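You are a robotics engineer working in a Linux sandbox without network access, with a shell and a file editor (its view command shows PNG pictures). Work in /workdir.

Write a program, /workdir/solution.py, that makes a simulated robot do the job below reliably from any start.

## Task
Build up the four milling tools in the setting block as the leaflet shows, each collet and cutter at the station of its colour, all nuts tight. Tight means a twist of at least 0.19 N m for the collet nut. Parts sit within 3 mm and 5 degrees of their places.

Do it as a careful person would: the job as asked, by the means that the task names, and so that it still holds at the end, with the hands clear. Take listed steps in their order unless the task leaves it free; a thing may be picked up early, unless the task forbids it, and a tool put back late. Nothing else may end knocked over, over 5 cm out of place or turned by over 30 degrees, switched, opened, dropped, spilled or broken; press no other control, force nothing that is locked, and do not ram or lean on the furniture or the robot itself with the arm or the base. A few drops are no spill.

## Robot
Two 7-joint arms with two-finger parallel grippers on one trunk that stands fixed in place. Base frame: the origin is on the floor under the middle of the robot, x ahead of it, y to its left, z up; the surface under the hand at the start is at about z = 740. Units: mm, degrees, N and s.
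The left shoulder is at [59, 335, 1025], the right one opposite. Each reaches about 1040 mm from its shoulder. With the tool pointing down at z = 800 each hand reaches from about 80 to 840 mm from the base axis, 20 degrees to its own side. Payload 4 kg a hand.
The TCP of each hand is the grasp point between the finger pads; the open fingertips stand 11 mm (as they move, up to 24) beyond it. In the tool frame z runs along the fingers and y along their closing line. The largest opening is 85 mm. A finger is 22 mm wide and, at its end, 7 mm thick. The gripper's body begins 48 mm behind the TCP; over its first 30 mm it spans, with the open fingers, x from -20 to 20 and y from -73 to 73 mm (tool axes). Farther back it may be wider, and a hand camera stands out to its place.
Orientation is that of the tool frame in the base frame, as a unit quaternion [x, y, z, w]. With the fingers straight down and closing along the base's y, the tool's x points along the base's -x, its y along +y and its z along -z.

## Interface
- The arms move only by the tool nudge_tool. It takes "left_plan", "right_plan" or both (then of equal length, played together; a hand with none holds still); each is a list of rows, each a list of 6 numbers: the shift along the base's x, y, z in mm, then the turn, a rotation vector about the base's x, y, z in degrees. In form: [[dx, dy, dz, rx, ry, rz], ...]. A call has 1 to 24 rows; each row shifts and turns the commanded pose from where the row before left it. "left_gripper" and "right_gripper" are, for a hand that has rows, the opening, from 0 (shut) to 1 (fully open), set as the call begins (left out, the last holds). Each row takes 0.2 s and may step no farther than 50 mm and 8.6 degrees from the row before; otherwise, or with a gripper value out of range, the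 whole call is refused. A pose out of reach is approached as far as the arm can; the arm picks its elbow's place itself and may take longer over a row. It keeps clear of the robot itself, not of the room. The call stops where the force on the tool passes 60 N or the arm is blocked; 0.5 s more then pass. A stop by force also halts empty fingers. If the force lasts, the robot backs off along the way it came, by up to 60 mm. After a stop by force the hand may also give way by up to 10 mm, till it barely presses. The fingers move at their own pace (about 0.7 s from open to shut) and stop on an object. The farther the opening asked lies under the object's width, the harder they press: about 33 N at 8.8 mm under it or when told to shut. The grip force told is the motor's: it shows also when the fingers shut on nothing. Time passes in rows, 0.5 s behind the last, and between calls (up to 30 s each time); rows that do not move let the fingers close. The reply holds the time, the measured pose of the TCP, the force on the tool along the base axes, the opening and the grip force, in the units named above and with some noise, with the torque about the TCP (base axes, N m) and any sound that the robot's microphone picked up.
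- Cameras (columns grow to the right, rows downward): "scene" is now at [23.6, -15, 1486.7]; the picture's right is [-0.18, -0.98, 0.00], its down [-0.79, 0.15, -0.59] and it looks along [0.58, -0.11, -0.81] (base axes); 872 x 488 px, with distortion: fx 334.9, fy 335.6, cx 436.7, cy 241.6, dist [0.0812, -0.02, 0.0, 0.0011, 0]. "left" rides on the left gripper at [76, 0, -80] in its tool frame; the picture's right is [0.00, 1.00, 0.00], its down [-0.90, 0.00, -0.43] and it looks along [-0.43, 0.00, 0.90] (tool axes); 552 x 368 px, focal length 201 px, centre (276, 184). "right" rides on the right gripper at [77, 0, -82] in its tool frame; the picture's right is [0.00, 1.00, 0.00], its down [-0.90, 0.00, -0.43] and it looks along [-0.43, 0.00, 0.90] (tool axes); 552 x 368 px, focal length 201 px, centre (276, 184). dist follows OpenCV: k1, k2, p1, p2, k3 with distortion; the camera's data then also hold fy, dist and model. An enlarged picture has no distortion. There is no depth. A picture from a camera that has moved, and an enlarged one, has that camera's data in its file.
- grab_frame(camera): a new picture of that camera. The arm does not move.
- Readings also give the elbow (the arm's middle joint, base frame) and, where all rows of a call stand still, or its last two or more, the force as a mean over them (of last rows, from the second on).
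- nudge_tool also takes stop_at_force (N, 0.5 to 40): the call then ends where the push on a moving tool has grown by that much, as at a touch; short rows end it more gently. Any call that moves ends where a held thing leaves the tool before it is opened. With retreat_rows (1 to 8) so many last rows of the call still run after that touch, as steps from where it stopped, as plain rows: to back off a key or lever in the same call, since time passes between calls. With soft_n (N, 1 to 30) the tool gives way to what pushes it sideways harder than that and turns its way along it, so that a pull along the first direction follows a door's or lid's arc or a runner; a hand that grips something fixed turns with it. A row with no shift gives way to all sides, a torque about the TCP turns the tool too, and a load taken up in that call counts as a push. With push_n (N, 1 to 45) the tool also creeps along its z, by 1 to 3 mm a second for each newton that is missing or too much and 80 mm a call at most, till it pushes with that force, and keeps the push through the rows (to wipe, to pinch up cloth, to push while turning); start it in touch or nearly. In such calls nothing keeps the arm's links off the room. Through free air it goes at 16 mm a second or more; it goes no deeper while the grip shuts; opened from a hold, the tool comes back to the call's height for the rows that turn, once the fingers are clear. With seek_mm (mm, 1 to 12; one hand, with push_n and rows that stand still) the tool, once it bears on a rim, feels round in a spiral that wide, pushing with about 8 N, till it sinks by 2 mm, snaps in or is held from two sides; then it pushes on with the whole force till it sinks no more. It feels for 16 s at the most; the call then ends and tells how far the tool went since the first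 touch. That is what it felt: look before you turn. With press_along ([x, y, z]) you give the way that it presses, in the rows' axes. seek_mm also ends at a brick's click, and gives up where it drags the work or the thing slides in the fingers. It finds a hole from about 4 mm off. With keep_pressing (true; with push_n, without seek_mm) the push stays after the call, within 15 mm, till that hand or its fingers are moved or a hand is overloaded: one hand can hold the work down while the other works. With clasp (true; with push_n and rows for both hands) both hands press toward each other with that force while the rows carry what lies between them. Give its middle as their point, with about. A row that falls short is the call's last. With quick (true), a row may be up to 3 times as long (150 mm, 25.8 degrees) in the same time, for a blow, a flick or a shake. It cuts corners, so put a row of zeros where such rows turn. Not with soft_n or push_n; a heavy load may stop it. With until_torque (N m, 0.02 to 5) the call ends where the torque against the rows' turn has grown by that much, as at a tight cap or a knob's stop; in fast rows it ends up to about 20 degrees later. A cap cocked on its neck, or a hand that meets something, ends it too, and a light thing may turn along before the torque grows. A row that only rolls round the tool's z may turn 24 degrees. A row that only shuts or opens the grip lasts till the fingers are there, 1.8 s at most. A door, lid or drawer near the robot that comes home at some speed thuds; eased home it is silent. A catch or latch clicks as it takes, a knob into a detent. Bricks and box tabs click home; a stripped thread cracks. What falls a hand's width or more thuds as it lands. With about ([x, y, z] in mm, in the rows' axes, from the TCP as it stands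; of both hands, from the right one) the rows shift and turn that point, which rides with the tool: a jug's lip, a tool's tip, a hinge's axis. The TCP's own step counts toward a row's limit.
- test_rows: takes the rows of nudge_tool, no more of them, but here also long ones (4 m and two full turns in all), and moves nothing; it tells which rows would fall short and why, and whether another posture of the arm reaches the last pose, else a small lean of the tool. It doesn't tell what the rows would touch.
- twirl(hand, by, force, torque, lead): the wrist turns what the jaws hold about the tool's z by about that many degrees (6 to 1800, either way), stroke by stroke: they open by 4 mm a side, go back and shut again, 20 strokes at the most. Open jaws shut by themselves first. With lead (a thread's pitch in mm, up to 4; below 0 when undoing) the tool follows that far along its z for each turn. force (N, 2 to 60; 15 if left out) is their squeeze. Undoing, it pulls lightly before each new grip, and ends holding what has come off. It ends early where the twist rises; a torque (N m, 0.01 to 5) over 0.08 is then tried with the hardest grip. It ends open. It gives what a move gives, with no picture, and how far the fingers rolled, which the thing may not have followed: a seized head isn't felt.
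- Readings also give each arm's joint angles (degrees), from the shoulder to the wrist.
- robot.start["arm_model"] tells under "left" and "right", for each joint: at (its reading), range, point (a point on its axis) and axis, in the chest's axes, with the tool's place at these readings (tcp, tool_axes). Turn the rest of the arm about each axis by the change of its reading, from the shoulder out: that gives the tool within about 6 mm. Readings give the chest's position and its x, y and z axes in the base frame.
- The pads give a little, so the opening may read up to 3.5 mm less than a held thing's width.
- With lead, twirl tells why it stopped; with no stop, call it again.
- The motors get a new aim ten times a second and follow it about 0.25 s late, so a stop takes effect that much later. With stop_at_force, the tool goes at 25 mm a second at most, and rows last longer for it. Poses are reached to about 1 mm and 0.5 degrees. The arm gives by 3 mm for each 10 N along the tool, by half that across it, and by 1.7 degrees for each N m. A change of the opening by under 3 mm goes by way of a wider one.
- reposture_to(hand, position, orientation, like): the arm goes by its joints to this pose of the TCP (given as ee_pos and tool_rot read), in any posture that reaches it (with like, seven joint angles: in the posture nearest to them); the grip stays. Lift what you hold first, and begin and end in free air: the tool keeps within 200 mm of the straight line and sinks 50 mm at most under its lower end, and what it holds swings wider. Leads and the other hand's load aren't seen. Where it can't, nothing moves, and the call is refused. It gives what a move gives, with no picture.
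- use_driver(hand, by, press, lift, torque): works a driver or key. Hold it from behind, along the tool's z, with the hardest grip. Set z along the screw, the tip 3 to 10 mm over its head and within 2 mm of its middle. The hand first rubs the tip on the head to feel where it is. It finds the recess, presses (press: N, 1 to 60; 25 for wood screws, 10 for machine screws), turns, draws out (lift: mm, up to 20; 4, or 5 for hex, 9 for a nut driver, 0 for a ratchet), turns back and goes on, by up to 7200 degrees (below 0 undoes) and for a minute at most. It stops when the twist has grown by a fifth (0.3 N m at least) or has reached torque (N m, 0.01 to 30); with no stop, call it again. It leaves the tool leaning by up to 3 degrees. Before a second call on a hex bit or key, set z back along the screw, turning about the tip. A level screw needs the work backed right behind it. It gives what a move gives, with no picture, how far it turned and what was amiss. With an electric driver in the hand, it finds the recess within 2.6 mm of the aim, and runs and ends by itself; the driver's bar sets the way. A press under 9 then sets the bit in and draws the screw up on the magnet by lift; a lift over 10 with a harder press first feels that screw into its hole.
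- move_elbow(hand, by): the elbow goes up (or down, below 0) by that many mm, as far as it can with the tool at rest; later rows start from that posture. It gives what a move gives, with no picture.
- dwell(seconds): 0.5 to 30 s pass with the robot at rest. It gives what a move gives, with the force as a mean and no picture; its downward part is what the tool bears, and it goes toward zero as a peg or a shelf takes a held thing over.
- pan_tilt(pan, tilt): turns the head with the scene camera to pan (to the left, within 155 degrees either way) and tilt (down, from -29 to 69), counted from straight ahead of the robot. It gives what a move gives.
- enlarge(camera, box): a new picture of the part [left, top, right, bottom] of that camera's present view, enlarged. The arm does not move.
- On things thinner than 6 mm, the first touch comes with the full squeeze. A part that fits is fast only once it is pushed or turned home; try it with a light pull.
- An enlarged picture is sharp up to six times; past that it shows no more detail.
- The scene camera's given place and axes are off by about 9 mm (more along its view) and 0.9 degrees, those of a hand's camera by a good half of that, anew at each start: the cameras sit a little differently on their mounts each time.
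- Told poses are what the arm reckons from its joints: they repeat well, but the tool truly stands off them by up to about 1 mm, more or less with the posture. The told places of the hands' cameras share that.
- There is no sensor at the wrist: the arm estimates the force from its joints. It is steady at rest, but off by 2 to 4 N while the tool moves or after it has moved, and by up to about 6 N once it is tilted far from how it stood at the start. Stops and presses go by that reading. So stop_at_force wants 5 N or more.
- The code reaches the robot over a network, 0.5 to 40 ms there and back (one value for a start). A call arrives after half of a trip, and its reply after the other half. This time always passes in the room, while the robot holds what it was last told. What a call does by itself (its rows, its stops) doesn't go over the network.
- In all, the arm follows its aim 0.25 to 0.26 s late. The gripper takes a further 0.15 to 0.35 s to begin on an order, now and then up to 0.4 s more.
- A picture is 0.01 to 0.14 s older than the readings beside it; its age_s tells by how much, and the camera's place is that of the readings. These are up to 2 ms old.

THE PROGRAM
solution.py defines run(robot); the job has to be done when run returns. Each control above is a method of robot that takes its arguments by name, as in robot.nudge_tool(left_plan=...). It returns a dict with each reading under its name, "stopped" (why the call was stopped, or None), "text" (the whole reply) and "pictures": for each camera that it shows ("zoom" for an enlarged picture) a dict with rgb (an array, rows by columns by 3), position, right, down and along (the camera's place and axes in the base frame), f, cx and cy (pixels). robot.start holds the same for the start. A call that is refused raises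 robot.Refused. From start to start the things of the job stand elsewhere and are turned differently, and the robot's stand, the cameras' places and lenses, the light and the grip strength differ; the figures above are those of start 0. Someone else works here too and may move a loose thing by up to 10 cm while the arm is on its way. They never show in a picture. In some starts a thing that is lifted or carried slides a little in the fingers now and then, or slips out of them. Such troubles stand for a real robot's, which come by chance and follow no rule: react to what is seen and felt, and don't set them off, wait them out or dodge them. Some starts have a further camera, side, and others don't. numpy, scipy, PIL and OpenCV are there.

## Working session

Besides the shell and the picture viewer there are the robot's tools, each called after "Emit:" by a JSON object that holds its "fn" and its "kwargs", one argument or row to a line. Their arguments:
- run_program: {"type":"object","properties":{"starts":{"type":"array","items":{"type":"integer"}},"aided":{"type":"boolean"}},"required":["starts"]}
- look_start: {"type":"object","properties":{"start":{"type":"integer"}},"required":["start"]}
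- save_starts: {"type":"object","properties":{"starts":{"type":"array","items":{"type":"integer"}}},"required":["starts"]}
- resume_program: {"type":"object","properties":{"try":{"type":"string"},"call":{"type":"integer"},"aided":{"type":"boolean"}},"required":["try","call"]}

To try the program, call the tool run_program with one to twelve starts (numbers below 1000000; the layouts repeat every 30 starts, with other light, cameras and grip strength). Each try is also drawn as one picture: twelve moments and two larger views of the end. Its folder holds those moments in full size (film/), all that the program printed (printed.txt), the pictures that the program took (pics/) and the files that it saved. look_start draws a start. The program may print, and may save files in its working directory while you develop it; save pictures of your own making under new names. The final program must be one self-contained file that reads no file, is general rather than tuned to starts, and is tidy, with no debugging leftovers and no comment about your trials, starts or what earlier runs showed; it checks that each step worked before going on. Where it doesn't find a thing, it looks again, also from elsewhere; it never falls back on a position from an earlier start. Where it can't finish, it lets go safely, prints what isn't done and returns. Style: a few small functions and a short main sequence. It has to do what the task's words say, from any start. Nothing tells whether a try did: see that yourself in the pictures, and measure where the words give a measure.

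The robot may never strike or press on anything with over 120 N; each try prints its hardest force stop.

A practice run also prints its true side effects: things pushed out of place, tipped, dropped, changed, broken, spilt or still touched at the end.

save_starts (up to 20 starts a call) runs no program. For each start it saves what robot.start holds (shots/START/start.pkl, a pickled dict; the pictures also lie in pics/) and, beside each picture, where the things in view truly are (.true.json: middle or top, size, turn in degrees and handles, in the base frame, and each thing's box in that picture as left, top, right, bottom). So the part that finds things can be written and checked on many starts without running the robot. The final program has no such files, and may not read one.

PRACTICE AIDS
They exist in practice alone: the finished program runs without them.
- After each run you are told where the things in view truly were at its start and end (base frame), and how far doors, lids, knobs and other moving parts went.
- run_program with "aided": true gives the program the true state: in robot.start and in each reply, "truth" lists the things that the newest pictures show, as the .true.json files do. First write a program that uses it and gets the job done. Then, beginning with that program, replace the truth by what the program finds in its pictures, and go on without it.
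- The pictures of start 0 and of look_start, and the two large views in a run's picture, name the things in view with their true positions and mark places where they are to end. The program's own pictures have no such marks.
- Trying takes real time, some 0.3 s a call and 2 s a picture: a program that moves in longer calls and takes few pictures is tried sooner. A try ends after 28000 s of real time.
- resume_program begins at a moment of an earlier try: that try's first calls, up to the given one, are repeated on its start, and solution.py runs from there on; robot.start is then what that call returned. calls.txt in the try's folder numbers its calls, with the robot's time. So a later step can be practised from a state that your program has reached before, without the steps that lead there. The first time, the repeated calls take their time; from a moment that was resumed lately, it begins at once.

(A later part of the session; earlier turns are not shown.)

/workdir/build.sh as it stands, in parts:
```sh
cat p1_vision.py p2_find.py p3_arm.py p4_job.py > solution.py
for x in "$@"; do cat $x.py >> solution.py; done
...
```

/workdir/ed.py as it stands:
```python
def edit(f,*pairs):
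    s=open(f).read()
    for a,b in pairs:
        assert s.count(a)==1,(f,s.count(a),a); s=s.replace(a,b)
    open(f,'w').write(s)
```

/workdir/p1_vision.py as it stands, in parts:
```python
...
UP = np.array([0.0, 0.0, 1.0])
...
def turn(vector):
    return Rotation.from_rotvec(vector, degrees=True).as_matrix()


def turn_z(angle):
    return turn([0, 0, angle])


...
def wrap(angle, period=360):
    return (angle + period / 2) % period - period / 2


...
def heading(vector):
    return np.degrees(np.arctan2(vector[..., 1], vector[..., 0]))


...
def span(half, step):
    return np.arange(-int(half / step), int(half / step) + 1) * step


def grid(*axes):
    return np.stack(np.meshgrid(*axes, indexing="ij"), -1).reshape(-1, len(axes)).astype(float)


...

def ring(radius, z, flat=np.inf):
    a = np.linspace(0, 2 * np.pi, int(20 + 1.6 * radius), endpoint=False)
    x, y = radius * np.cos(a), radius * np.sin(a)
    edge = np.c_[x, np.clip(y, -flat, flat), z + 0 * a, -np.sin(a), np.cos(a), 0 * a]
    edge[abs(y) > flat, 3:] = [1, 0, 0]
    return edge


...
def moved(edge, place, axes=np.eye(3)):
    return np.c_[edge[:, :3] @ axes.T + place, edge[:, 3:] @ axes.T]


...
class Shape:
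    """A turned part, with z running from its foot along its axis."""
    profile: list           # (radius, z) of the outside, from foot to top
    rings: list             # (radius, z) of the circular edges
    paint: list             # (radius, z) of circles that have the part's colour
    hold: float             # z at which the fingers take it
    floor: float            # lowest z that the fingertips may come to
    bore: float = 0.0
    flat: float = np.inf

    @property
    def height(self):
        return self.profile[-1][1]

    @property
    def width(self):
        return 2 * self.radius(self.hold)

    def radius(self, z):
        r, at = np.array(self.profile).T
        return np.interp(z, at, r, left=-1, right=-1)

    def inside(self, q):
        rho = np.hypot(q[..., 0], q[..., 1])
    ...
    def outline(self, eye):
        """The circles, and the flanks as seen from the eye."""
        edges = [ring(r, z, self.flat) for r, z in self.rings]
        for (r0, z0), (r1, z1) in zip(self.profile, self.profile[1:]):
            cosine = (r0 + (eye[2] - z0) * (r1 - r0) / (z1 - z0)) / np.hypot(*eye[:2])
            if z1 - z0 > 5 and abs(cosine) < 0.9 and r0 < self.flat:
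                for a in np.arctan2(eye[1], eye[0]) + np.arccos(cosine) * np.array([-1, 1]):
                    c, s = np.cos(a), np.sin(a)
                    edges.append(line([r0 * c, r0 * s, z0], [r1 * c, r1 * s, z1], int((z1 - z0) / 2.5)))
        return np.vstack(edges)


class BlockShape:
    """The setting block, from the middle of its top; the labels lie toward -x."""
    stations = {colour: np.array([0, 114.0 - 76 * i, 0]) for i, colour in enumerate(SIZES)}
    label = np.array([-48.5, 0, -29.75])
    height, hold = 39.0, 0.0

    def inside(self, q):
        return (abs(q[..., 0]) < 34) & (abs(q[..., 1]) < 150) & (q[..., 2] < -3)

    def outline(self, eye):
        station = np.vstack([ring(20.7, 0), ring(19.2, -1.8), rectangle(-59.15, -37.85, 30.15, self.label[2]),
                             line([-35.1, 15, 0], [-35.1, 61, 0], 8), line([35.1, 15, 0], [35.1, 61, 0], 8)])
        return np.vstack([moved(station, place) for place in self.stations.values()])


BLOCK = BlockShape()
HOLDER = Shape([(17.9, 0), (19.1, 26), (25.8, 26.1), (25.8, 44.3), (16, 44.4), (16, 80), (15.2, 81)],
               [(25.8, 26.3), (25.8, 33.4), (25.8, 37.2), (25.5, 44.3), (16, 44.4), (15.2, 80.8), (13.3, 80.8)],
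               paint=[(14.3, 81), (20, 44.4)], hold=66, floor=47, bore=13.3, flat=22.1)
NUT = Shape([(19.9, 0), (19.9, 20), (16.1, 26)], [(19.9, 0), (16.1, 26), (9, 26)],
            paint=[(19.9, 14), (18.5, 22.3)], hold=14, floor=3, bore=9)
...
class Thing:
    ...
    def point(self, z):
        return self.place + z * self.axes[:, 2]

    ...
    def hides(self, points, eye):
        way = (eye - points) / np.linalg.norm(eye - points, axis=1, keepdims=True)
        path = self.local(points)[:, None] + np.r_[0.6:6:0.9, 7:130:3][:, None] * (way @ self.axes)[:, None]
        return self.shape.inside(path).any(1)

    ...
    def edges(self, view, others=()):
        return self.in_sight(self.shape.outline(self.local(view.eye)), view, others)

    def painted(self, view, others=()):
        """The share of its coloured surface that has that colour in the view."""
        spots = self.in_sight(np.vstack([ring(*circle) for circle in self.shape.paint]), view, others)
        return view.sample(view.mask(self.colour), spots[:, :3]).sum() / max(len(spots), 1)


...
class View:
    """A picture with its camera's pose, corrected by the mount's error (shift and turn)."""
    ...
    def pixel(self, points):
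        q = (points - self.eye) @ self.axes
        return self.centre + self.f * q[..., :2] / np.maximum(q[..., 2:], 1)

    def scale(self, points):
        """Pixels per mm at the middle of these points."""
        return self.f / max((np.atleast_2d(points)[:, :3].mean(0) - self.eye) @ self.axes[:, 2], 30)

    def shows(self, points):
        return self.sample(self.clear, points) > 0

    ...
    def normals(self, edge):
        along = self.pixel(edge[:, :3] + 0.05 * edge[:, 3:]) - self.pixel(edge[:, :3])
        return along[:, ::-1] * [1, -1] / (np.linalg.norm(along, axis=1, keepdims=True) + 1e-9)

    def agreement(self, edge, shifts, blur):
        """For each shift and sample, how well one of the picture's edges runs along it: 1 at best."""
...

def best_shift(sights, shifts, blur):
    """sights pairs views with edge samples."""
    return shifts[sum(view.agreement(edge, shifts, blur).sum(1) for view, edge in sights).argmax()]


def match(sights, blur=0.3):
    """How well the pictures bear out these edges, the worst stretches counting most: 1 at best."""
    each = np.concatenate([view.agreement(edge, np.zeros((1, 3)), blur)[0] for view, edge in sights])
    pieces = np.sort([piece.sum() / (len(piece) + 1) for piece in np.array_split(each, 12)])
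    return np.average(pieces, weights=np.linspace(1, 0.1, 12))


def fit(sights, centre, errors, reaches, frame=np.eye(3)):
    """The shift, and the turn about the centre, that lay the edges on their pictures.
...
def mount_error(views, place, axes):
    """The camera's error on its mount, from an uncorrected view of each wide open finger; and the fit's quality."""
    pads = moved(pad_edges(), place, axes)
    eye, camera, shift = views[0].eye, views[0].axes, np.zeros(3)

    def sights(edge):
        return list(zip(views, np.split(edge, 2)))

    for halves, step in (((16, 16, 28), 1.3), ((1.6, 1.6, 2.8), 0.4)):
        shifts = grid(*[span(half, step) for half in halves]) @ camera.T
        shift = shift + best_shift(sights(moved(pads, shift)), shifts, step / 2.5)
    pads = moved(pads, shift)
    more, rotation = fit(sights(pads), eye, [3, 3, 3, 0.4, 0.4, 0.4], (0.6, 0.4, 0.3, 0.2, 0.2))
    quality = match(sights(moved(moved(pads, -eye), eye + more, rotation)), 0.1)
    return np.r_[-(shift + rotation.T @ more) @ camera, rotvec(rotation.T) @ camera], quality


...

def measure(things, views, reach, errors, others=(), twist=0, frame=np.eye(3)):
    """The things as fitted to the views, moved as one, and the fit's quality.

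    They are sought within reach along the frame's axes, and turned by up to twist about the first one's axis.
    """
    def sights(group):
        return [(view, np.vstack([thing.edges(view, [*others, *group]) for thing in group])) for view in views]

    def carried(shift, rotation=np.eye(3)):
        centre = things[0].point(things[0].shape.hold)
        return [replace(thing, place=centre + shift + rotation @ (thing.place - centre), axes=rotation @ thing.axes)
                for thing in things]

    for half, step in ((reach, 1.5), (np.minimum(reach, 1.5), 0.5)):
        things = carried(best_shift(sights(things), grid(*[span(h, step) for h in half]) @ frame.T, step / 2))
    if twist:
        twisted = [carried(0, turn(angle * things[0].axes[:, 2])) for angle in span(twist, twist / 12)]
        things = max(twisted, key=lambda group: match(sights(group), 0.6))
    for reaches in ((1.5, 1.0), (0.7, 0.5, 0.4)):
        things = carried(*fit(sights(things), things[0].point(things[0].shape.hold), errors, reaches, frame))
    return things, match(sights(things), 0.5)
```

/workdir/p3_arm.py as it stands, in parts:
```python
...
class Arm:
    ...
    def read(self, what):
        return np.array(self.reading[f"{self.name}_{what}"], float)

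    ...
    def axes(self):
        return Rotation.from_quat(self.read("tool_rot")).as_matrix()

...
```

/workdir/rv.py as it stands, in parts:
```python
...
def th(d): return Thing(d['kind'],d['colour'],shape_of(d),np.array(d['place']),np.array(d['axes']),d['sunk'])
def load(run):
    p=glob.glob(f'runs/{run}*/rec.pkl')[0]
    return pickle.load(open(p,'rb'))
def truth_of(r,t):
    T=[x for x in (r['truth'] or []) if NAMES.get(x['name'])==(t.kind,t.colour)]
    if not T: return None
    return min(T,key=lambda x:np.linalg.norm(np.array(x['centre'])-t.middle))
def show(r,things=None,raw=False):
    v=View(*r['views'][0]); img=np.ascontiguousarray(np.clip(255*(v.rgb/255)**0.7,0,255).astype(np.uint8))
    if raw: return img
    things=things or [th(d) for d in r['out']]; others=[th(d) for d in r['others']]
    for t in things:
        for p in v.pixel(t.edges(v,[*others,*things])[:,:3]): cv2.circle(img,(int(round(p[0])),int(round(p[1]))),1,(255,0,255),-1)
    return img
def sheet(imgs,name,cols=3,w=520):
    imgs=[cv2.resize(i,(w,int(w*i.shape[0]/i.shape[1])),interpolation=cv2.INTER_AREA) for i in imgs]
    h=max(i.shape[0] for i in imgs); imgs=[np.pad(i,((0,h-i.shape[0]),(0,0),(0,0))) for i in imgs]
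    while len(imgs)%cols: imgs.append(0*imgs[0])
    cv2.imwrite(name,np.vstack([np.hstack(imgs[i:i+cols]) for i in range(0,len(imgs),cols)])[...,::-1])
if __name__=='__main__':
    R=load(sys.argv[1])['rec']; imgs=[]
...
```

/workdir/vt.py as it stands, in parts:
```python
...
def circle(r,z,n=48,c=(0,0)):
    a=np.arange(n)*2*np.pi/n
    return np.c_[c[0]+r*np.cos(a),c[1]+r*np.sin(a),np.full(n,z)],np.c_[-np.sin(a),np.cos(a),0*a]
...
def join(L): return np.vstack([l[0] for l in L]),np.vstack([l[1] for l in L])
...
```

View /workdir/v/rv.png

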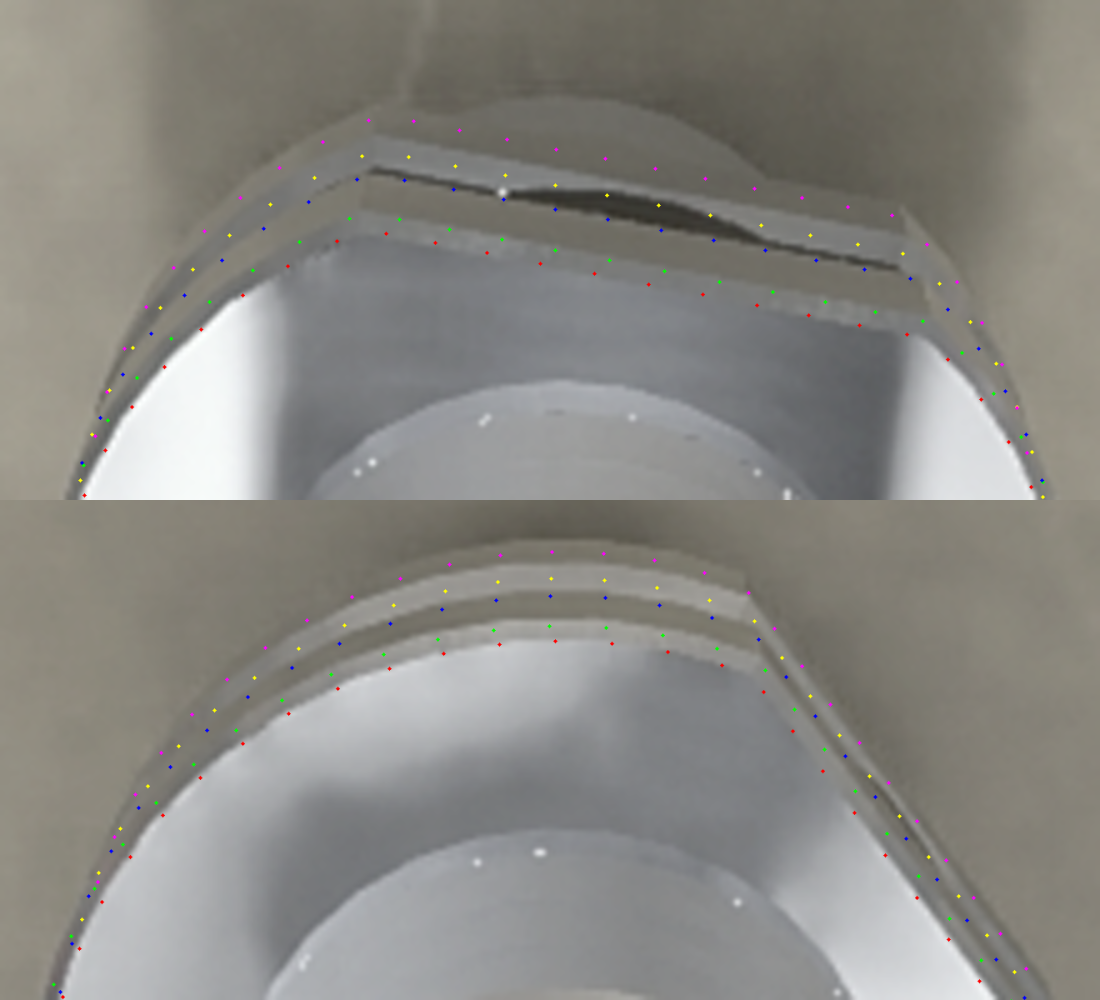

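```bash
cd /workdir; cat > t3.py <<'EOF'
exec(open('rv.py').read().split("if __name__")[0])
from scipy.optimize import minimize
R=load('009')['rec']
D=[]
for i in (0,4,7,8,11,12,13,15,16,17,19,22,26,30,34):
    r=R[i]; v=View(*r['views'][0]); t=th(r['out'][0]); T=truth_of(r,t); t.axes=turn_z(T['yaw']) 
    if i in(13,17): t.axes=th(r['out'][0]).axes@turn_z(wrap(T['yaw']-heading(th(r['out'][0]).axes[:,0]),180))
    g=cv2.GaussianBlur(16*np.sqrt(v.rgb),(0,0),0.8); gx,gy=cv2.Sobel(g,-1,1,0)/8,cv2.Sobel(g,-1,0,1)/8
    D.append([v,t,gx,gy,[th(d) for d in r['others']]])
rings=[[25.3,44],[26,43.3],[26,37],[26,31],[26,25.3],[16,44],[15.2,80.8],[13.3,80.8],[16,80]]
def strength(d,E):
    v,t,gx,gy,o=d
    if not len(E): return 0
    p=v.pixel(E[:,:3]).astype(np.float32)[None]; n=v.normals(E)
    a=cv2.remap(gx,p[...,0],p[...,1],cv2.INTER_LINEAR)[0]*n[:,:1]+cv2.remap(gy,p[...,0],p[...,1],cv2.INTER_LINEAR)[0]*n[:,1:]
    return np.sqrt(np.linalg.norm(a,axis=1)).sum()
def vis(d,r,z):
    v,t,_,_,o=d; E=ring(r,z,r-4 if r>22 else 99); W=moved(E,t.place,t.axes); ok=v.shows(W[:,:3])
    for x in [t,*o]: ok&=~x.hides(W[:,:3],v.eye)
    return ok
def E_of(d,r,z,ok,r0):
    t=d[1]; a=np.linspace(0,2*np.pi,len(ok),endpoint=False); f=r-4 if r>22 else 99
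    x,y=r*np.cos(a),r*np.sin(a); e=np.c_[x,np.clip(y,-f,f),z+0*a,-np.sin(a),np.cos(a),0*a]; e[abs(y)>f,3:]=[1,0,0]
    return moved(e[ok],t.place,t.axes)
for it in range(4):
    OK=[[vis(d,*q) for q in rings] for d in D]
    for d,ok in zip(D,OK):
        E=np.vstack([E_of(d,*q,o,0) for q,o in zip(rings,ok)])
        best=max(grid(span(.4,.2),span(.4,.2),span(1,.5)),key=lambda s:strength(d,moved(E,s)))
        x=minimize(lambda s:-strength(d,moved(E,s)),best,method='Nelder-Mead',options=dict(initial_simplex=best+np.vstack([np.zeros(3),.1*np.eye(3)]),xatol=.02,fatol=.1)).x
        d[1].place=d[1].place+x
    for k,q in enumerate(rings):
        if k==6: continue
        G=grid(span(.5,.1),span(1.5,.25))+q
        s=[sum(strength(d,E_of(d,*g,ok[k],0)) for d,ok in zip(D,OK)) for g in G]
        rings[k]=G[np.argmax(s)].round(2).tolist()
    print(rings)
print([np.round(d[1].place,1).tolist() for d in D])
EOF
time python3 t3.py
```

```text
[[25.3, 44.5], [25.5, 44.8], [25.9, 36.75], [26.3, 31.75], [26.1, 25.55], [16.1, 44.5], [15.2, 80.8], [13.3, 80.8], [16.1, 79.5]]
[[25.4, 44.25], [25.4, 44.3], [26.1, 37.25], [26.3, 31.5], [26.1, 25.55], [16.1, 44.5], [15.2, 80.8], [13.3, 80.8], [16.2, 78.75]]
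[[25.4, 44.25], [25.4, 44.3], [26.0, 36.75], [26.3, 31.5], [26.2, 25.55], [16.2, 44.75], [15.2, 80.8], [13.3, 80.8], [16.1, 79.75]]
[[25.4, 44.25], [25.4, 44.3], [26.0, 36.75], [26.3, 31.25], [26.2, 25.55], [16.2, 44.75], [15.2, 80.8], [13.3, 80.8], [16.1, 79.5]]
[[777.6, 106.9, 739.6], [629.6, 13.4, 761.2], [629.8, 14.0, 753.3], [785.3, -17.9, 739.7], [629.7, -61.9, 752.6], [439.6, -25.3, 740.1], [630.7, -138.3, 790.8], [629.4, -138.4, 753.4], [709.5, -148.0, 739.8], [630.2, -213.0, 791.7], [629.8, -215.2, 752.9], [629.6, 13.6, 753.1], [629.2, -61.8, 753.3], [629.5, -138.5, 753.1], [629.6, -214.7, 753.2]]
real	0m6.633s
user	0m6.630s
sys	0m0.180s
```

```bash
cd /workdir; cat > e1.py <<'EOF'
from ed import edit
edit('p1_vision.py',
('''        edges = [ring(r, z, self.flat) for r, z in self.rings]
''','''        edges = [ring(r, z, r + self.flat - max(self.profile)[0]) for r, z in self.rings[:self.flanged]]
        edges += [ring(r, z) for r, z in self.rings[self.flanged:]]
'''))
EOF
python3 - <<'EOF'
import re
s=open('/workdir/p1_vision.py').read()
s=s.replace('''        edges = [ring(r, z, self.flat) for r, z in self.rings]
''','''        edges = [ring(*circle) for circle in self.rings]
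''')
s=s.replace('''def ring(radius, z, flat=np.inf):
''','''def ring(radius, z, flat=np.inf):
''')
s=s.replace('''    rings: list             # (radius, z) of the circular edges
''','''    rings: list             # (radius, z) of the circular edges; then the distance of their flats, if they have any
''')
old=s[s.index('HOLDER = Shape('):s.index('NUT = Shape(')]
s=s.replace(old,'''HOLDER = Shape([(17.9, 0), (19.1, 25.4), (26, 25.5), (26, 43.2), (25.3, 44.1), (16, 44.2), (16, 80), (15.2, 81)],
               [(26, 25.5, 22), (26.1, 31.3, 22.1), (26, 37, 22), (25.3, 44.2, 21.3), (16, 44.4), (15.2, 80.8), (13.3, 80.8)],
               paint=[(14.3, 81), (20, 44.3)], hold=66, floor=47, bore=13.3, flat=22)
''')
old=s[s.index('def measure('):]
s=s.replace(old,'''def measure(things, views, reach, errors, others=(), twist=0, frame=np.eye(3)):
    """The things as fitted to the views, moved as one, and the fit's quality.

    They are sought within reach along the frame's axes, and turned by up to twist about the first one's axis.
    Where the views leave it open, they stay near where they were thought to be.
    """
    def sights(group):
        return [(view, np.vstack([thing.edges(view, [*others, *group]) for thing in group])) for view in views]

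    def carried(group, shift, rotation=np.eye(3)):
        centre = group[0].held_spot
        return [replace(thing, place=centre + shift + rotation @ (thing.place - centre), axes=rotation @ thing.axes)
                for thing in group]

    def fitted(group):
        group = carried(group, best_shifts(sights(group), np.minimum(reach, 1), 0.5, frame)[0])
        if twist:
            turns = {angle: carried(group, 0, turn(angle * group[0].axes[:, 2])) for angle in span(twist, max(twist / 12, 2))}
            group = turns[max(turns, key=lambda angle: match(sights(turns[angle]), 0.6) - abs(angle) / twist / 30)]
        for reaches in ((1.2, 0.8), (0.6, 0.5, 0.4)):
            group = carried(group, *fit(sights(group), group[0].held_spot, errors, reaches, frame))
        return group, match(sights(group), 0.5)

    def merit(result):
        group, quality = result
        away = np.linalg.norm(group[0].held_spot - things[0].held_spot)
        return quality + group[0].painted(views[0], [*others, *group]) / 5 - min(away, 4) / 60

    shifts = best_shifts(sights(things), reach, 1.5, frame)[:3]
    return max((fitted(carried(things, shift)) for shift in ([0] + shifts if max(reach) > 3 else shifts[:1])), key=merit)
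''')
old=s[s.index('def best_shift('):s.index('def match(')]
s=s.replace(old,'''def best_shifts(sights, reach, step, frame):
    """The shifts along the frame's axes at which the edges lie best, the best first. sights pairs views with edges."""
    spans = [span(half, step) for half in reach]
    shifts = grid(*spans) @ frame.T
    scores = sum(view.agreement(edge, shifts, step / 2).sum(1) for view, edge in sights)
    peaks = scores == ndimage.maximum_filter(scores.reshape([len(steps) for steps in spans]), 3).ravel()
    return list(shifts[peaks][np.argsort(-scores[peaks])])


''')
s=s.replace('''    for halves, step in (((16, 16, 28), 1.3), ((1.6, 1.6, 2.8), 0.4)):
        shifts = grid(*[span(half, step) for half in halves]) @ camera.T
        shift = shift + best_shift(sights(moved(pads, shift)), shifts, step / 2.5)
''','''    for reach, step in (((16, 16, 28), 1.2), ((1.6, 1.6, 2.8), 0.35)):
        shift = shift + best_shifts(sights(moved(pads, shift)), reach, step, camera)[0]
''')
s=s.replace('''    @property
    def lies(self):''','''    @property
    def held_spot(self):
        return self.point(self.shape.hold)

    @property
    def lies(self):''')
s=s.replace('''    height, hold = 39.0, 0.0
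''','''    height, hold, paint = 39.0, 0.0, [(23, 0)]
''')
open('/workdir/p1_vision.py','w').write(s)
for f in ('p2_find.py','p3_arm.py','p4_job.py'):
    s=open('/workdir/'+f).read()
    s=re.sub(r'(\w+)\.point\((?:\w+\.)?shape\.hold\)',r'\1.held_spot',s)
    open('/workdir/'+f,'w').write(s)
EOF
grep -n "held_spot" p4_job.py | head -20
cat > t4.py <<'EOF'
# re-measure recorded views from perturbed true priors
exec(open('rv.py').read().split("if __name__")[0])
run=sys.argv[1]; kinds=sys.argv[2].split(','); whos=sys.argv[3].split(',')
R=load(run)['rec']; rng=np.random.default_rng(0)
for i,r in enumerate(R):
    t0=th(r['things'][0])
    if t0.kind not in kinds or r['who'] not in whos: continue
    T=truth_of(r,t0)
    if T is None: continue
    v=[View(*a) for a in r['views']]; others=[th(d) for d in r['others']]; fr=r['frame']; res=[]; tt=time.time()
    for k in range(5):
        t=th(r['things'][0]); t.axes=turn_z(T['yaw']+rng.normal()*3*(k>0)); t.place=np.array(T['centre'])*[1,1,0]+UP*T['foot_top_z'][0]
        slip=np.array([[0,0,0],[0,0,0],[0,0,-5],[3,0,-3],[-3,0,0]][k])
        if r['who']=='check_load':
            o=th(r['out'][0]); t.place+=fr[:,1]*((o.place-t.place)@fr[:,1])
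            t.place=t.place+fr@(slip+rng.normal(size=3)*[.6,0,.6]); a=((6,0,9),[3,.3,3,.3,1.5,4],(),8*(t.kind=='holder'),fr)
        elif r['who']=='sight': t.place=t.place+rng.normal(size=3)*[3,3,0]; a=(r['reach'],r['errors'],others,r['twist'],fr)
        elif r['who']=='seated': t.place=t.place+rng.normal(size=3)*[.4,.4,0]+UP*[0,0,-4,-7,2][k]; a=((0,0,9),[.4,.4,4,.5,.5,2],others)
        [o],q=measure([t],v,*a)
        e=o.middle-(np.array(T['centre'])*[1,1,0]+UP*np.mean(T['foot_top_z']))
        res.append(f"{np.hypot(*e[:2]):.1f} {e[2]:+.1f} "+(f"{wrap(heading(o.axes[:,0])-T['yaw'],180):+.1f} " if t.kind=='holder' else '')+f"q{q:.2f}")
    print(i,r['who'][:5],t0.colour,' | '.join(res),f'{(time.time()-tt)/5:.1f}s')
EOF
python3 t4.py 009 holder sight,check_load,seated; python3 t4.py 009 cutter sight,check_load,seated
```

```text
54:    return np.c_[thing.held_spot + (depth - fingertip(thing.shape.width))[:, None] * way, yaw, tilt]
66:    return top - part.held_spot[2] + 28 + abs(tilt) / 8
78:                               grip_depth(part.held_spot[2] - BENCH - 2.5, tilt),
79:                               grip_depth(goal.held_spot[2] - BENCH - 2.5, put_tilt)])
241:        off = np.r_[seen.held_spot - part.held_spot, turned, 0]
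0 sight steel 0.8 +0.0 -0.6 q0.83 | 0.8 +0.1 -0.6 q0.83 | 0.8 +0.0 -0.6 q0.83 | 0.8 +0.1 -0.6 q0.83 | 0.8 +0.0 -0.6 q0.83 0.2s
1 check steel 0.1 +0.5 -3.4 q0.67 | 0.2 +0.5 +0.3 q0.64 | 0.2 +0.6 -3.4 q0.67 | 0.1 +0.6 -3.7 q0.68 | 0.1 +0.4 +0.5 q0.65 0.1s
3 seate steel 0.6 -0.1 +0.2 q0.85 | 0.6 -0.1 +0.2 q0.85 | 0.4 +2.2 +4.2 q0.74 | 0.3 -1.7 +0.4 q0.68 | 0.5 +1.6 +0.6 q0.80 0.0s
4 sight steel 0.3 +1.7 +0.3 q0.76 | 0.3 +1.6 +0.3 q0.77 | 0.3 +1.7 +0.3 q0.76 | 0.3 +1.7 +0.3 q0.76 | 0.3 +1.7 +0.3 q0.77 0.2s
5 check steel 0.7 +2.8 -0.5 q0.51 | 0.7 +2.8 -2.5 q0.49 | 0.7 +2.9 -3.7 q0.53 | 0.8 +2.8 -2.1 q0.50 | 0.7 +2.8 -1.6 q0.50 0.1s
7 seate steel 0.2 +0.5 +0.1 q0.72 | 0.2 +0.5 +0.2 q0.72 | 0.2 +0.5 -6.2 q0.71 | 0.2 +0.4 +0.1 q0.72 | 0.2 +0.5 +0.3 q0.72 0.0s
8 sight steel 0.6 +0.4 +0.4 q0.74 | 0.6 +0.4 +0.4 q0.74 | 0.6 +0.4 +0.4 q0.74 | 0.6 +0.4 +0.4 q0.74 | 0.6 +0.4 +0.5 q0.74 0.2s
9 check steel 0.8 +1.6 -2.0 q0.75 | 0.4 +0.3 +1.0 q0.77 | 0.9 +3.6 +1.5 q0.69 | 0.4 +0.5 -4.5 q0.76 | 0.4 +0.4 -5.1 q0.81 0.1s
11 seate steel 0.4 +0.2 -0.1 q0.81 | 0.4 +0.2 +3.5 q0.80 | 0.4 +3.0 +2.2 q0.82 | 0.4 +0.2 +0.1 q0.83 | 0.5 -0.5 -3.9 q0.81 0.1s
12 sight steel 0.4 +0.5 +0.2 q0.70 | 0.4 +0.5 +0.5 q0.70 | 0.4 +0.5 +0.1 q0.70 | 0.4 +0.5 +0.1 q0.70 | 0.4 +0.5 +0.1 q0.70 0.2s
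13 check steel 1.0 +0.6 -0.2 q0.67 | 1.0 +0.6 -0.1 q0.67 | 1.0 +0.6 -0.1 q0.68 | 1.0 +0.6 -0.1 q0.67 | 1.0 +0.6 -0.1 q0.67 0.1s
15 seate steel 0.5 +0.4 -0.0 q0.67 | 0.5 +0.5 -0.1 q0.67 | 0.5 +0.4 -0.1 q0.67 | 0.5 +0.5 +0.1 q0.67 | 0.5 +0.4 -5.0 q0.68 0.0s
16 sight steel 0.3 +0.1 +0.3 q0.69 | 0.3 +0.1 +0.3 q0.69 | 0.3 +0.1 +0.3 q0.69 | 0.3 +0.1 +0.3 q0.69 | 0.3 +0.1 +0.3 q0.69 0.2s
17 check steel 0.7 +0.3 +0.9 q0.67 | 0.6 +0.3 -0.4 q0.65 | 0.7 +0.3 -5.7 q0.68 | 0.8 -0.1 -1.5 q0.61 | 0.6 +0.3 -0.4 q0.66 0.1s
19 seate steel 1.0 +0.1 +0.3 q0.78 | 1.0 +0.1 -6.3 q0.78 | 1.0 +0.1 +0.1 q0.79 | 1.0 +0.1 +0.3 q0.78 | 1.0 +0.1 +0.2 q0.78 0.0s
36 sight red 0.5 +1.2 q0.55 | 0.5 +1.1 q0.55 | 0.5 +1.1 q0.55 | 0.5 +1.1 q0.55 | 0.5 +1.1 q0.55 0.0s
37 check red 1.6 -3.4 q0.48 | 1.5 -3.3 q0.50 | 1.0 -6.1 q0.50 | 0.4 -8.3 q0.52 | 2.8 -6.1 q0.48 0.0s
39 seate red 1.0 +3.2 q0.43 | 0.3 -2.6 q0.42 | 0.7 +2.5 q0.44 | 0.2 +1.0 q0.45 | 0.3 +1.0 q0.47 0.0s
40 sight red 0.6 +1.9 q0.41 | 0.7 +2.1 q0.42 | 0.6 +1.8 q0.43 | 0.6 +1.8 q0.43 | 0.7 +2.0 q0.42 0.1s
41 check red 1.4 -0.9 q0.52 | 1.5 -1.1 q0.52 | 1.4 -1.0 q0.52 | 2.0 -1.4 q0.44 | 1.9 -2.1 q0.58 0.0s
43 seate red 0.4 +1.0 q0.44 | 0.3 -0.5 q0.43 | 0.3 +0.6 q0.44 | 0.6 +1.6 q0.43 | 0.8 +1.9 q0.43 0.0s
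44 sight blue 0.9 +5.1 q0.47 | 0.4 +1.5 q0.53 | 0.3 +1.3 q0.54 | 0.4 +1.5 q0.53 | 0.4 +1.6 q0.53 0.0s
45 check blue 1.0 -1.2 q0.69 | 1.1 -1.4 q0.68 | 1.5 -2.2 q0.70 | 1.5 -2.2 q0.70 | 1.4 -1.9 q0.69 0.0s
47 seate blue 0.5 +3.1 q0.48 | 0.5 +3.7 q0.48 | 0.7 +4.7 q0.46 | 0.6 +4.0 q0.48 | 0.6 +0.8 q0.26 0.0s
48 sight blue 0.2 +2.3 q0.47 | 0.2 +2.4 q0.48 | 0.2 +2.5 q0.48 | 0.2 +2.4 q0.47 | 0.2 +2.7 q0.48 0.1s
49 check blue 0.7 -0.8 q0.65 | 0.7 -0.6 q0.65 | 1.3 -2.0 q0.66 | 0.7 -0.8 q0.66 | 0.8 -0.8 q0.65 0.0s
51 seate blue 0.4 +0.8 q0.47 | 0.8 +4.0 q0.48 | 0.1 +1.4 q0.48 | 0.6 +2.0 q0.44 | 1.0 -1.4 q0.43 0.0s
52 sight green 0.3 +1.8 q0.51 | 0.3 +1.9 q0.52 | 0.3 +1.8 q0.52 | 0.6 +6.5 q0.43 | 0.3 +1.8 q0.52 0.0s
53 check green 0.9 -0.9 q0.57 | 0.8 -0.6 q0.56 | 0.9 -0.9 q0.56 | 0.9 -0.9 q0.57 | 0.9 -0.9 q0.57 0.0s
55 seate green 0.7 -2.2 q0.41 | 0.6 +0.3 q0.27 | 0.5 -3.5 q0.19 | 0.7 +0.6 q0.28 | 0.3 +6.5 q0.24 0.0s
56 sight yellow 0.7 +2.9 q0.63 | 0.7 +2.8 q0.63 | 0.7 +2.8 q0.63 | 0.7 +2.6 q0.63 | 0.7 +2.6 q0.63 0.0s
57 check yellow 0.3 +0.2 q0.66 | 0.4 +0.1 q0.67 | 0.3 +0.2 q0.67 | 0.4 +0.1 q0.68 | 0.3 +0.2 q0.67 0.0s
59 seate yellow 0.8 +0.0 q0.59 | 0.3 -1.7 q0.58 | 0.7 -4.0 q0.57 | 0.1 -9.2 q0.49 | 0.8 +0.5 q0.57 0.0s
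60 sight yellow 1.3 +3.8 q0.48 | 1.0 +3.0 q0.49 | 1.3 +3.6 q0.48 | 1.2 +3.6 q0.46 | 1.2 +3.6 q0.47 0.1s
61 check yellow 0.7 +0.5 q0.63 | 0.7 +0.3 q0.62 | 0.7 +0.3 q0.62 | 0.6 +0.5 q0.62 | 0.6 +0.5 q0.60 0.0s
63 seate yellow 0.3 +0.8 q0.52 | 0.4 +1.4 q0.52 | 0.8 +2.3 q0.52 | 0.5 +0.5 q0.57 | 1.0 +3.0 q0.52 0.0s
```

```bash
cd /workdir; cat > t5.py <<'EOF'
exec(open('rv.py').read().split("if __name__")[0])
R=load('009')['rec']; ims=[]
for i in (36,44,52,56,43,51,55,63,41,45,53,57):
    r=R[i]; v=View(*r['views'][0]); t=th(r['out'][0]); T=truth_of(r,t); others=[th(d) for d in r['others']]
    t.place=np.r_[T['centre'][:2],T['foot_top_z'][0]]; t.axes=np.eye(3)
    [t],q=measure([t],[v],(1.5,1.5,0),[1,1,0.01,0,0,0],others)
    print(T['size'],T['foot_top_z'],t.place-T['centre'],q)
    im=show(r,raw=True); k=3
    im=cv2.resize(im,None,fx=k,fy=k,interpolation=cv2.INTER_CUBIC)
    E=t.edges(v,others)
    for u in (v.pixel(E[:,:3])+.5)*k-.5: cv2.circle(im,tuple(np.rint(u).astype(int).tolist()),1,(255,0,255),-1)
    z=50 if r['who']!='check_load' else 35
    c=((v.pixel(t.point(z))+.5)*k).astype(int); s=int((13 if z==50 else 20)*v.scale(t.point(z))*k)
    ims.append(np.pad(im,((s,s),(s,s),(0,0)))[c[1]:c[1]+2*s,c[0]:c[0]+2*s])
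sheet(ims,'v/rv.png',4,400)
EOF
python3 t5.py
```

```text
[8.0, 8.0, 84.0] [744.0, 828.0] [  0.05   0.15 -42.  ] 0.5474023121709127
[10.0, 10.0, 84.0] [744.0, 828.0] [ -0.01  -0.3  -42.  ] 0.5364458556194253
[12.0, 12.0, 84.0] [744.0, 828.0] [ -0.36   0.03 -42.  ] 0.5465926422952445
[14.0, 14.0, 84.0] [744.0, 828.0] [ -0.94   0.42 -42.  ] 0.655507196460445
[8.0, 8.0, 84.0] [802.0, 886.0] [ -0.22   0.22 -42.  ] 0.4435326956553358
[10.0, 10.0, 84.0] [802.0, 886.0] [ -0.52  -0.38 -42.  ] 0.47404130003161793
[12.0, 12.0, 84.0] [802.0, 886.0] [  1.01   0.76 -42.  ] 0.41105987080630624
[14.0, 14.0, 84.0] [802.0, 886.0] [ -0.54   0.19 -42.  ] 0.5604028541525162
[8.0, 8.0, 84.0] [853.0, 937.0] [  1.6    1.82 -42.  ] 0.4381034295287418
[10.0, 10.0, 84.0] [858.0, 942.0] [ -0.09  -0.51 -42.  ] 0.6623539818392506
[12.0, 12.0, 84.0] [858.0, 942.0] [ -0.39   0.62 -42.  ] 0.5346477993007016
[14.0, 14.0, 84.0] [857.0, 941.0] [ -0.39  -0.06 -42.  ] 0.6462199503521346
```

View /workdir/v/rv.png

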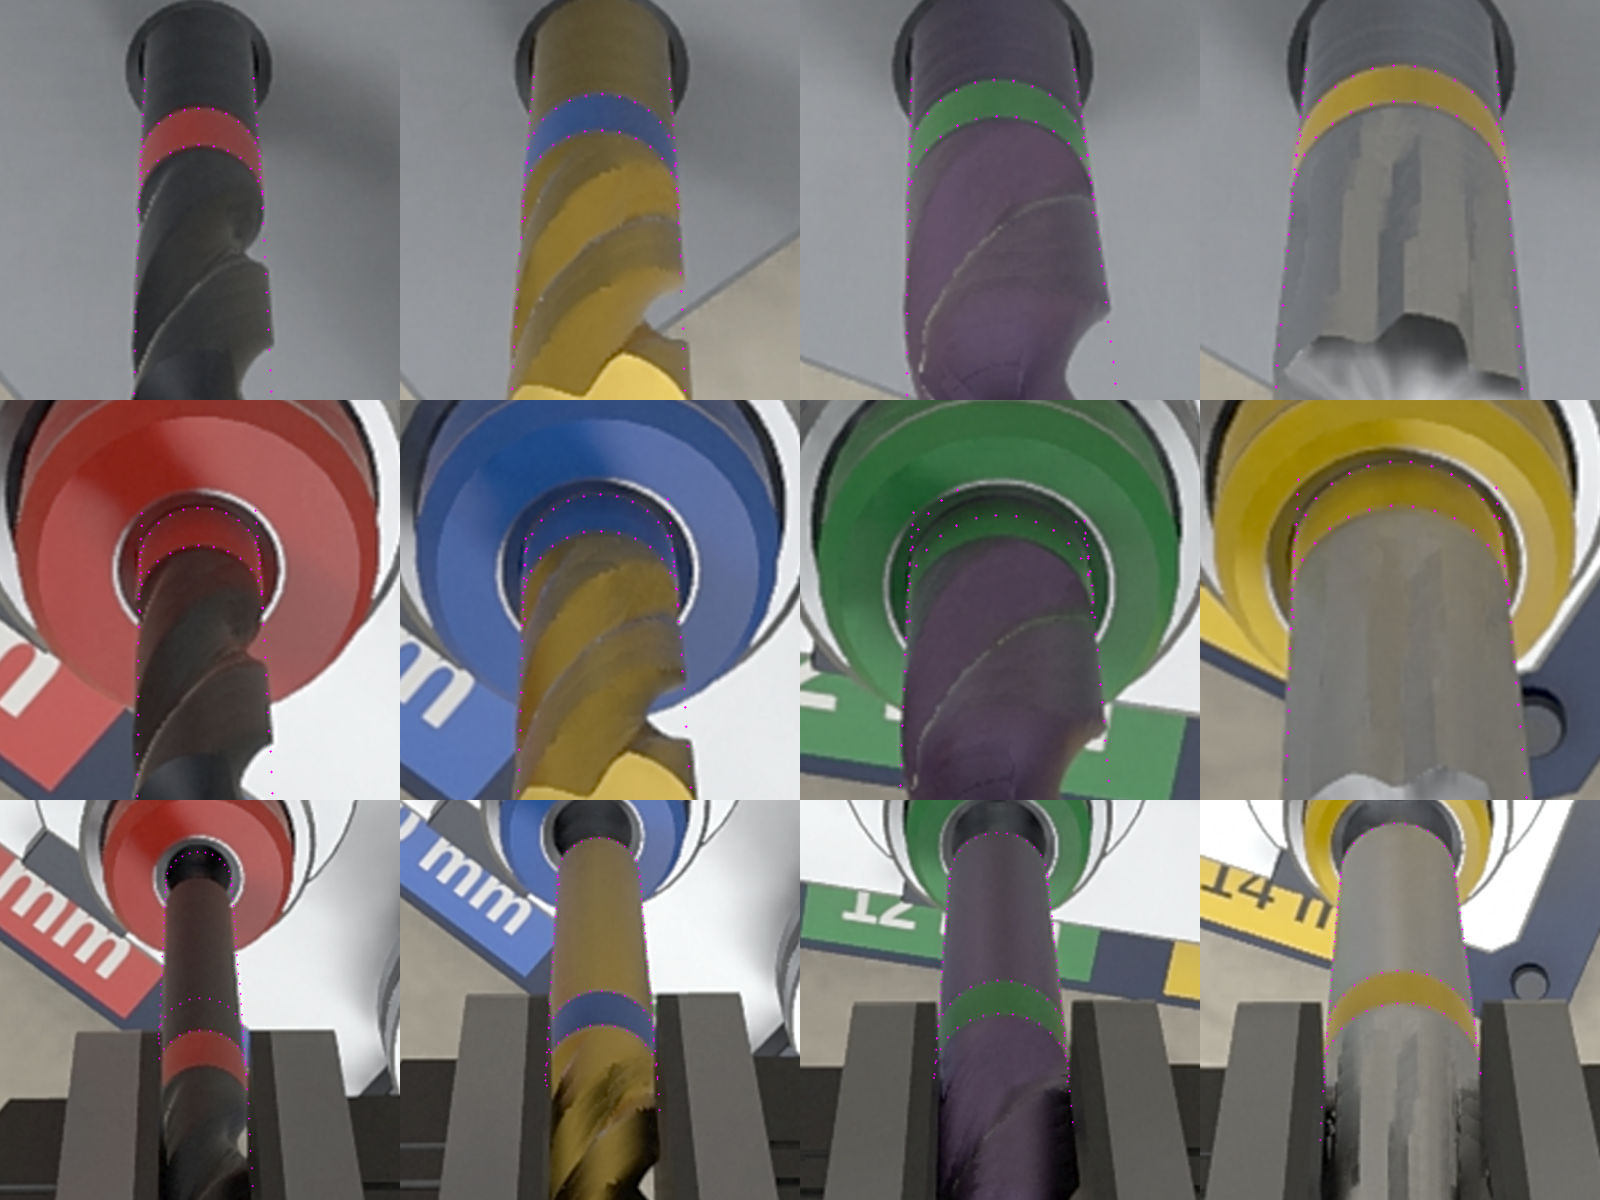

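```bash
cd /workdir; grep -c "\. test" runs/009_start0/log.txt; grep "\. test" runs/009_start0/log.txt | grep -v "other arm" | cut -c1-260; sed -n 526,562p runs/009_start0/log.txt | grep -v "\. test" | cut -c1-200; grep -n "\. test" runs/009_start0/log.txt | sed -n 12,14p | cut -c1-300; cat mock.py | head -80
```

```text
24
[528 580]  M 68 sight nut q 0.74 p 0.98 moved [-0.1 -0.1  0.7] at [629.9  13.9 830.7] err [-0.1 -0.1  0.7] tilt 0.0/0
[529 581]   . nudge l 2 [-0.5  0.1  1.4]  -> [630.4  14.1 896.1] F [-1.5  0.8 -0.5] w 54.2  
[530 582]   . nudge l 1 [-0.5 -0.2  0.2]  -> [629.1  14.4 896.3] F [-0.8  1.3 -0.3] w 54.2  
[531 582]   . nudge l 1 [ 0.8 -0.5 -0. ]  -> [630.2  13.  896.2] F [-0.8  2.  -0.6] w 54.2  
[532 583]   . nudge l 1 [-0.3  0.9  0.1]  -> [630.3  14.2 896.1] F [-1.8  0.8 -0.7] w 54.2  
[533 584]   . nudge l 1 [-0.4 -0.3  0.2]  -> [629.3  14.4 896.3] F [-0.6  0.3  0. ] w 54.2  
[534 585]   . nudge l 1 [ 0.6 -0.5 -0. ]  -> [630.2  12.8 896.5] F [-1.5  1.   0. ] w 54.2  
[535 587]   . nudge l 11 [  0.    0.  -40.2] {'stop_at_force': 9} -> [630.4  13.7 855.7] F [-2.1  1.7  2.5] w 54.2  
[536 588]   . nudge l 1 [-0.5  0.2  0.6]  -> [629.5  13.8 856.8] F [-0.3  0.7  0.8] w 54.2  
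[537 589]   . nudge l 1 [ 0.4  0.1 -0.5]  -> [630.3  13.8 855.5] F [-1.9  0.8  1.4] w 54.2  
[538 590]   . nudge l 1 [-0.4  0.1  0.8]  -> [629.8  13.8 857.3] F [-1.7  0.2 -0.7] w 54.2  
[539 653]   . twirl l 1 [0 0 0] {'by': 1800, 'lead': 1.5, 'torque': 0.35} -> [630.5  13.6 854.5] F [-1.5  1.1 -0.6] w 60.1  ['fingers rolled: 860.0', 'strokes: 6']
[540 706]   . twirl l 1 [0 0 0] {'by': 1800, 'lead': 1.5, 'torque': 0.35} -> [629.4  13.4 853.5] F [-1.8  0.8  0.8] w 60.5 STOP ['fingers rolled: 399.0', 'strokes: 5', 'stopped: the twist at the wrist
[541 708]   . nudge l 3 [ 0.  0. 70.]  -> [629.1  13.2 924. ] F [0.  1.2 1.4] w 60.5  
[541 708] TIGHT red
[557 708] PLAN nut black left [474.8 222.  767.9 -40.   16. ] [627.  -59.5 857.7 -40.   16. ] seat
[558 713]   . nudge l 12 [-154.3  208.8 -114.1] {'left_gripper': 0.63} -> [474.7 221.8 809.8] F [-2.6  1.3  0.5] w 54.2  
[559 713]  M 69 sight nut q 0.76 p 1.00 moved [-1.2  0.4  0.4] at [476.6 219.9 740.5] err [ 0.6 -0.1  0.5] tilt 0.0/0
[560 714]   . nudge l 2 [-1.1  0.6  0.4]  -> [474.2 222.7 810.2] F [-0.8  1.1 -1. ] w 54.2  
[561 715]   . nudge l 1 [-0.6 -0.3  0. ]  -> [474.2 222.7 810.1] F [-0.6  1.2 -0.6] w 54.2  
[562 715]   . nudge l 1 [-0.6 -0.3  0.1]  -> [472.6 222.  810.2] F [-1.2  0.3  0. ] w 54.2  
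[563 716]   . nudge l 1 [1.  0.4 0. ]  -> [474.3 222.7 810.2] F [-1.7  1.  -0.1] w 54.2  
543:[544 708]   . test r right hand would fall short: row 5, 6 (row 5: the arm would meet the other arm; short by 212.0 mm and 7.0 degrees; another posture of the arm reaches the last pose)
544:[545 708]   . test r right hand would fall short: row 5, 6 (row 5: the arm would meet the other arm; short by 210.0 mm and 12.0 degrees; another posture of the arm reaches the last pose)
545:[546 708]   . test r right hand would fall short: row 5, 6 (row 5: the arm would meet the other arm; short by 202.0 mm and 6.0 degrees; another posture of the arm reaches the last pose)
# dry run of the control flow on a perfect kinematic robot (no vision)
exec(open('dev.py').read())
import json
s=int(sys.argv[1]); start=pickle.load(open(f'shots/{s}/start.pkl','rb'))
T=json.load(open(f'shots/{s}/pics/000_scene.true.json')); T=T if isinstance(T,list) else [v for v in T.values() if isinstance(v,list)][0]
class Mock:
    class Refused(Exception): pass
    def __init__(s): s.start=start; s.r={k:v for k,v in start.items() if k!='pictures'}; s.n=0; s.rows=0
    def out(s,**k): return {**s.r,'stopped':None,'text':'',**k}
    def j(s,h,R,p):
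        az=heading(np.array(p)-[59,335 if h=='left' else -335,0]); s.r[h+'_joint angles']=[0]*6+[wrap((heading(R[:,1])+90-az)*(-1 if h=='left' else 1)-20)]
        s.r[h+'_ee_pos']=list(p); s.r[h+'_tool_rot']=list(Rotation.from_matrix(R).as_quat())
    def nudge_tool(s,**k):
        h='left' if 'left_plan' in k else 'right'; p=np.array(s.r[h+'_ee_pos']); R=Rotation.from_quat(s.r[h+'_tool_rot']).as_matrix(); s.n+=1
        assert 1<=len(k[h+'_plan'])<=24; json.dumps(k)
        for r in k[h+'_plan']:
            assert np.linalg.norm(r[:3])<=50 and np.linalg.norm(r[3:])<=8.6,r
            p=p+r[:3]; R=turn(r[3:])@R; s.rows+=1
        s.j(h,R,p)
        if h+'_gripper' in k: s.r[h+'_grip_width']=85*k[h+'_gripper'] or s.r[h+'_grip_width']-OPENING-1
        return s.out()
    def reposture_to(s,hand,position,orientation,like): s.j(hand,Rotation.from_quat(orientation).as_matrix(),position); return s.out()
    def test_rows(s,**k): json.dumps(k); assert len(list(k.values())[0])<=24; return {}
    def enlarge(s,camera,box): return {'pictures':{'zoom':start['pictures'][camera]}}
    def twirl(s,**k): return s.out(**{'fingers rolled':1250,'stopped':'the twist at the wrist rose'})
mount_error=lambda *a:(np.zeros(6),1)
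measure=lambda things,*a,**k:(things,1)
Thing.painted=lambda *a:1
find_block=lambda v:Thing('block','steel',BLOCK,np.array([630.,-100 if s==0 else -250,779]))
clutter_map=lambda v:as_map(bench_spots(CELL,0)[:,0]*0+BENCH)
def search(views,rests,block):
    p=rests[0]; o=[]
    for t in T:
        if NAMES.get(t['name'])==(p.kind,p.colour) and bool(t['tilt'])==p.lies:
            A=turn_z(t['yaw']) if not t['tilt'] else turn_z(-85)@turn([0,84,0]); o.append((1,replace(p,axes=A,place=np.array(t['centre'])-A[:,2]*p.shape.height/2)))
    return o
_p=Job.plan
def plan(s,part,seat):
    o=_p(s,part,seat)
    if len(sys.argv)>2: print(part.kind,part.colour,o[0].name,o[1].round(),o[2].round(),'seat' if o[3] is seat else 'STAGE')
    return o
Job.plan=plan
m=Mock(); run(m); print(m.n,'calls',m.rows,'rows')
```

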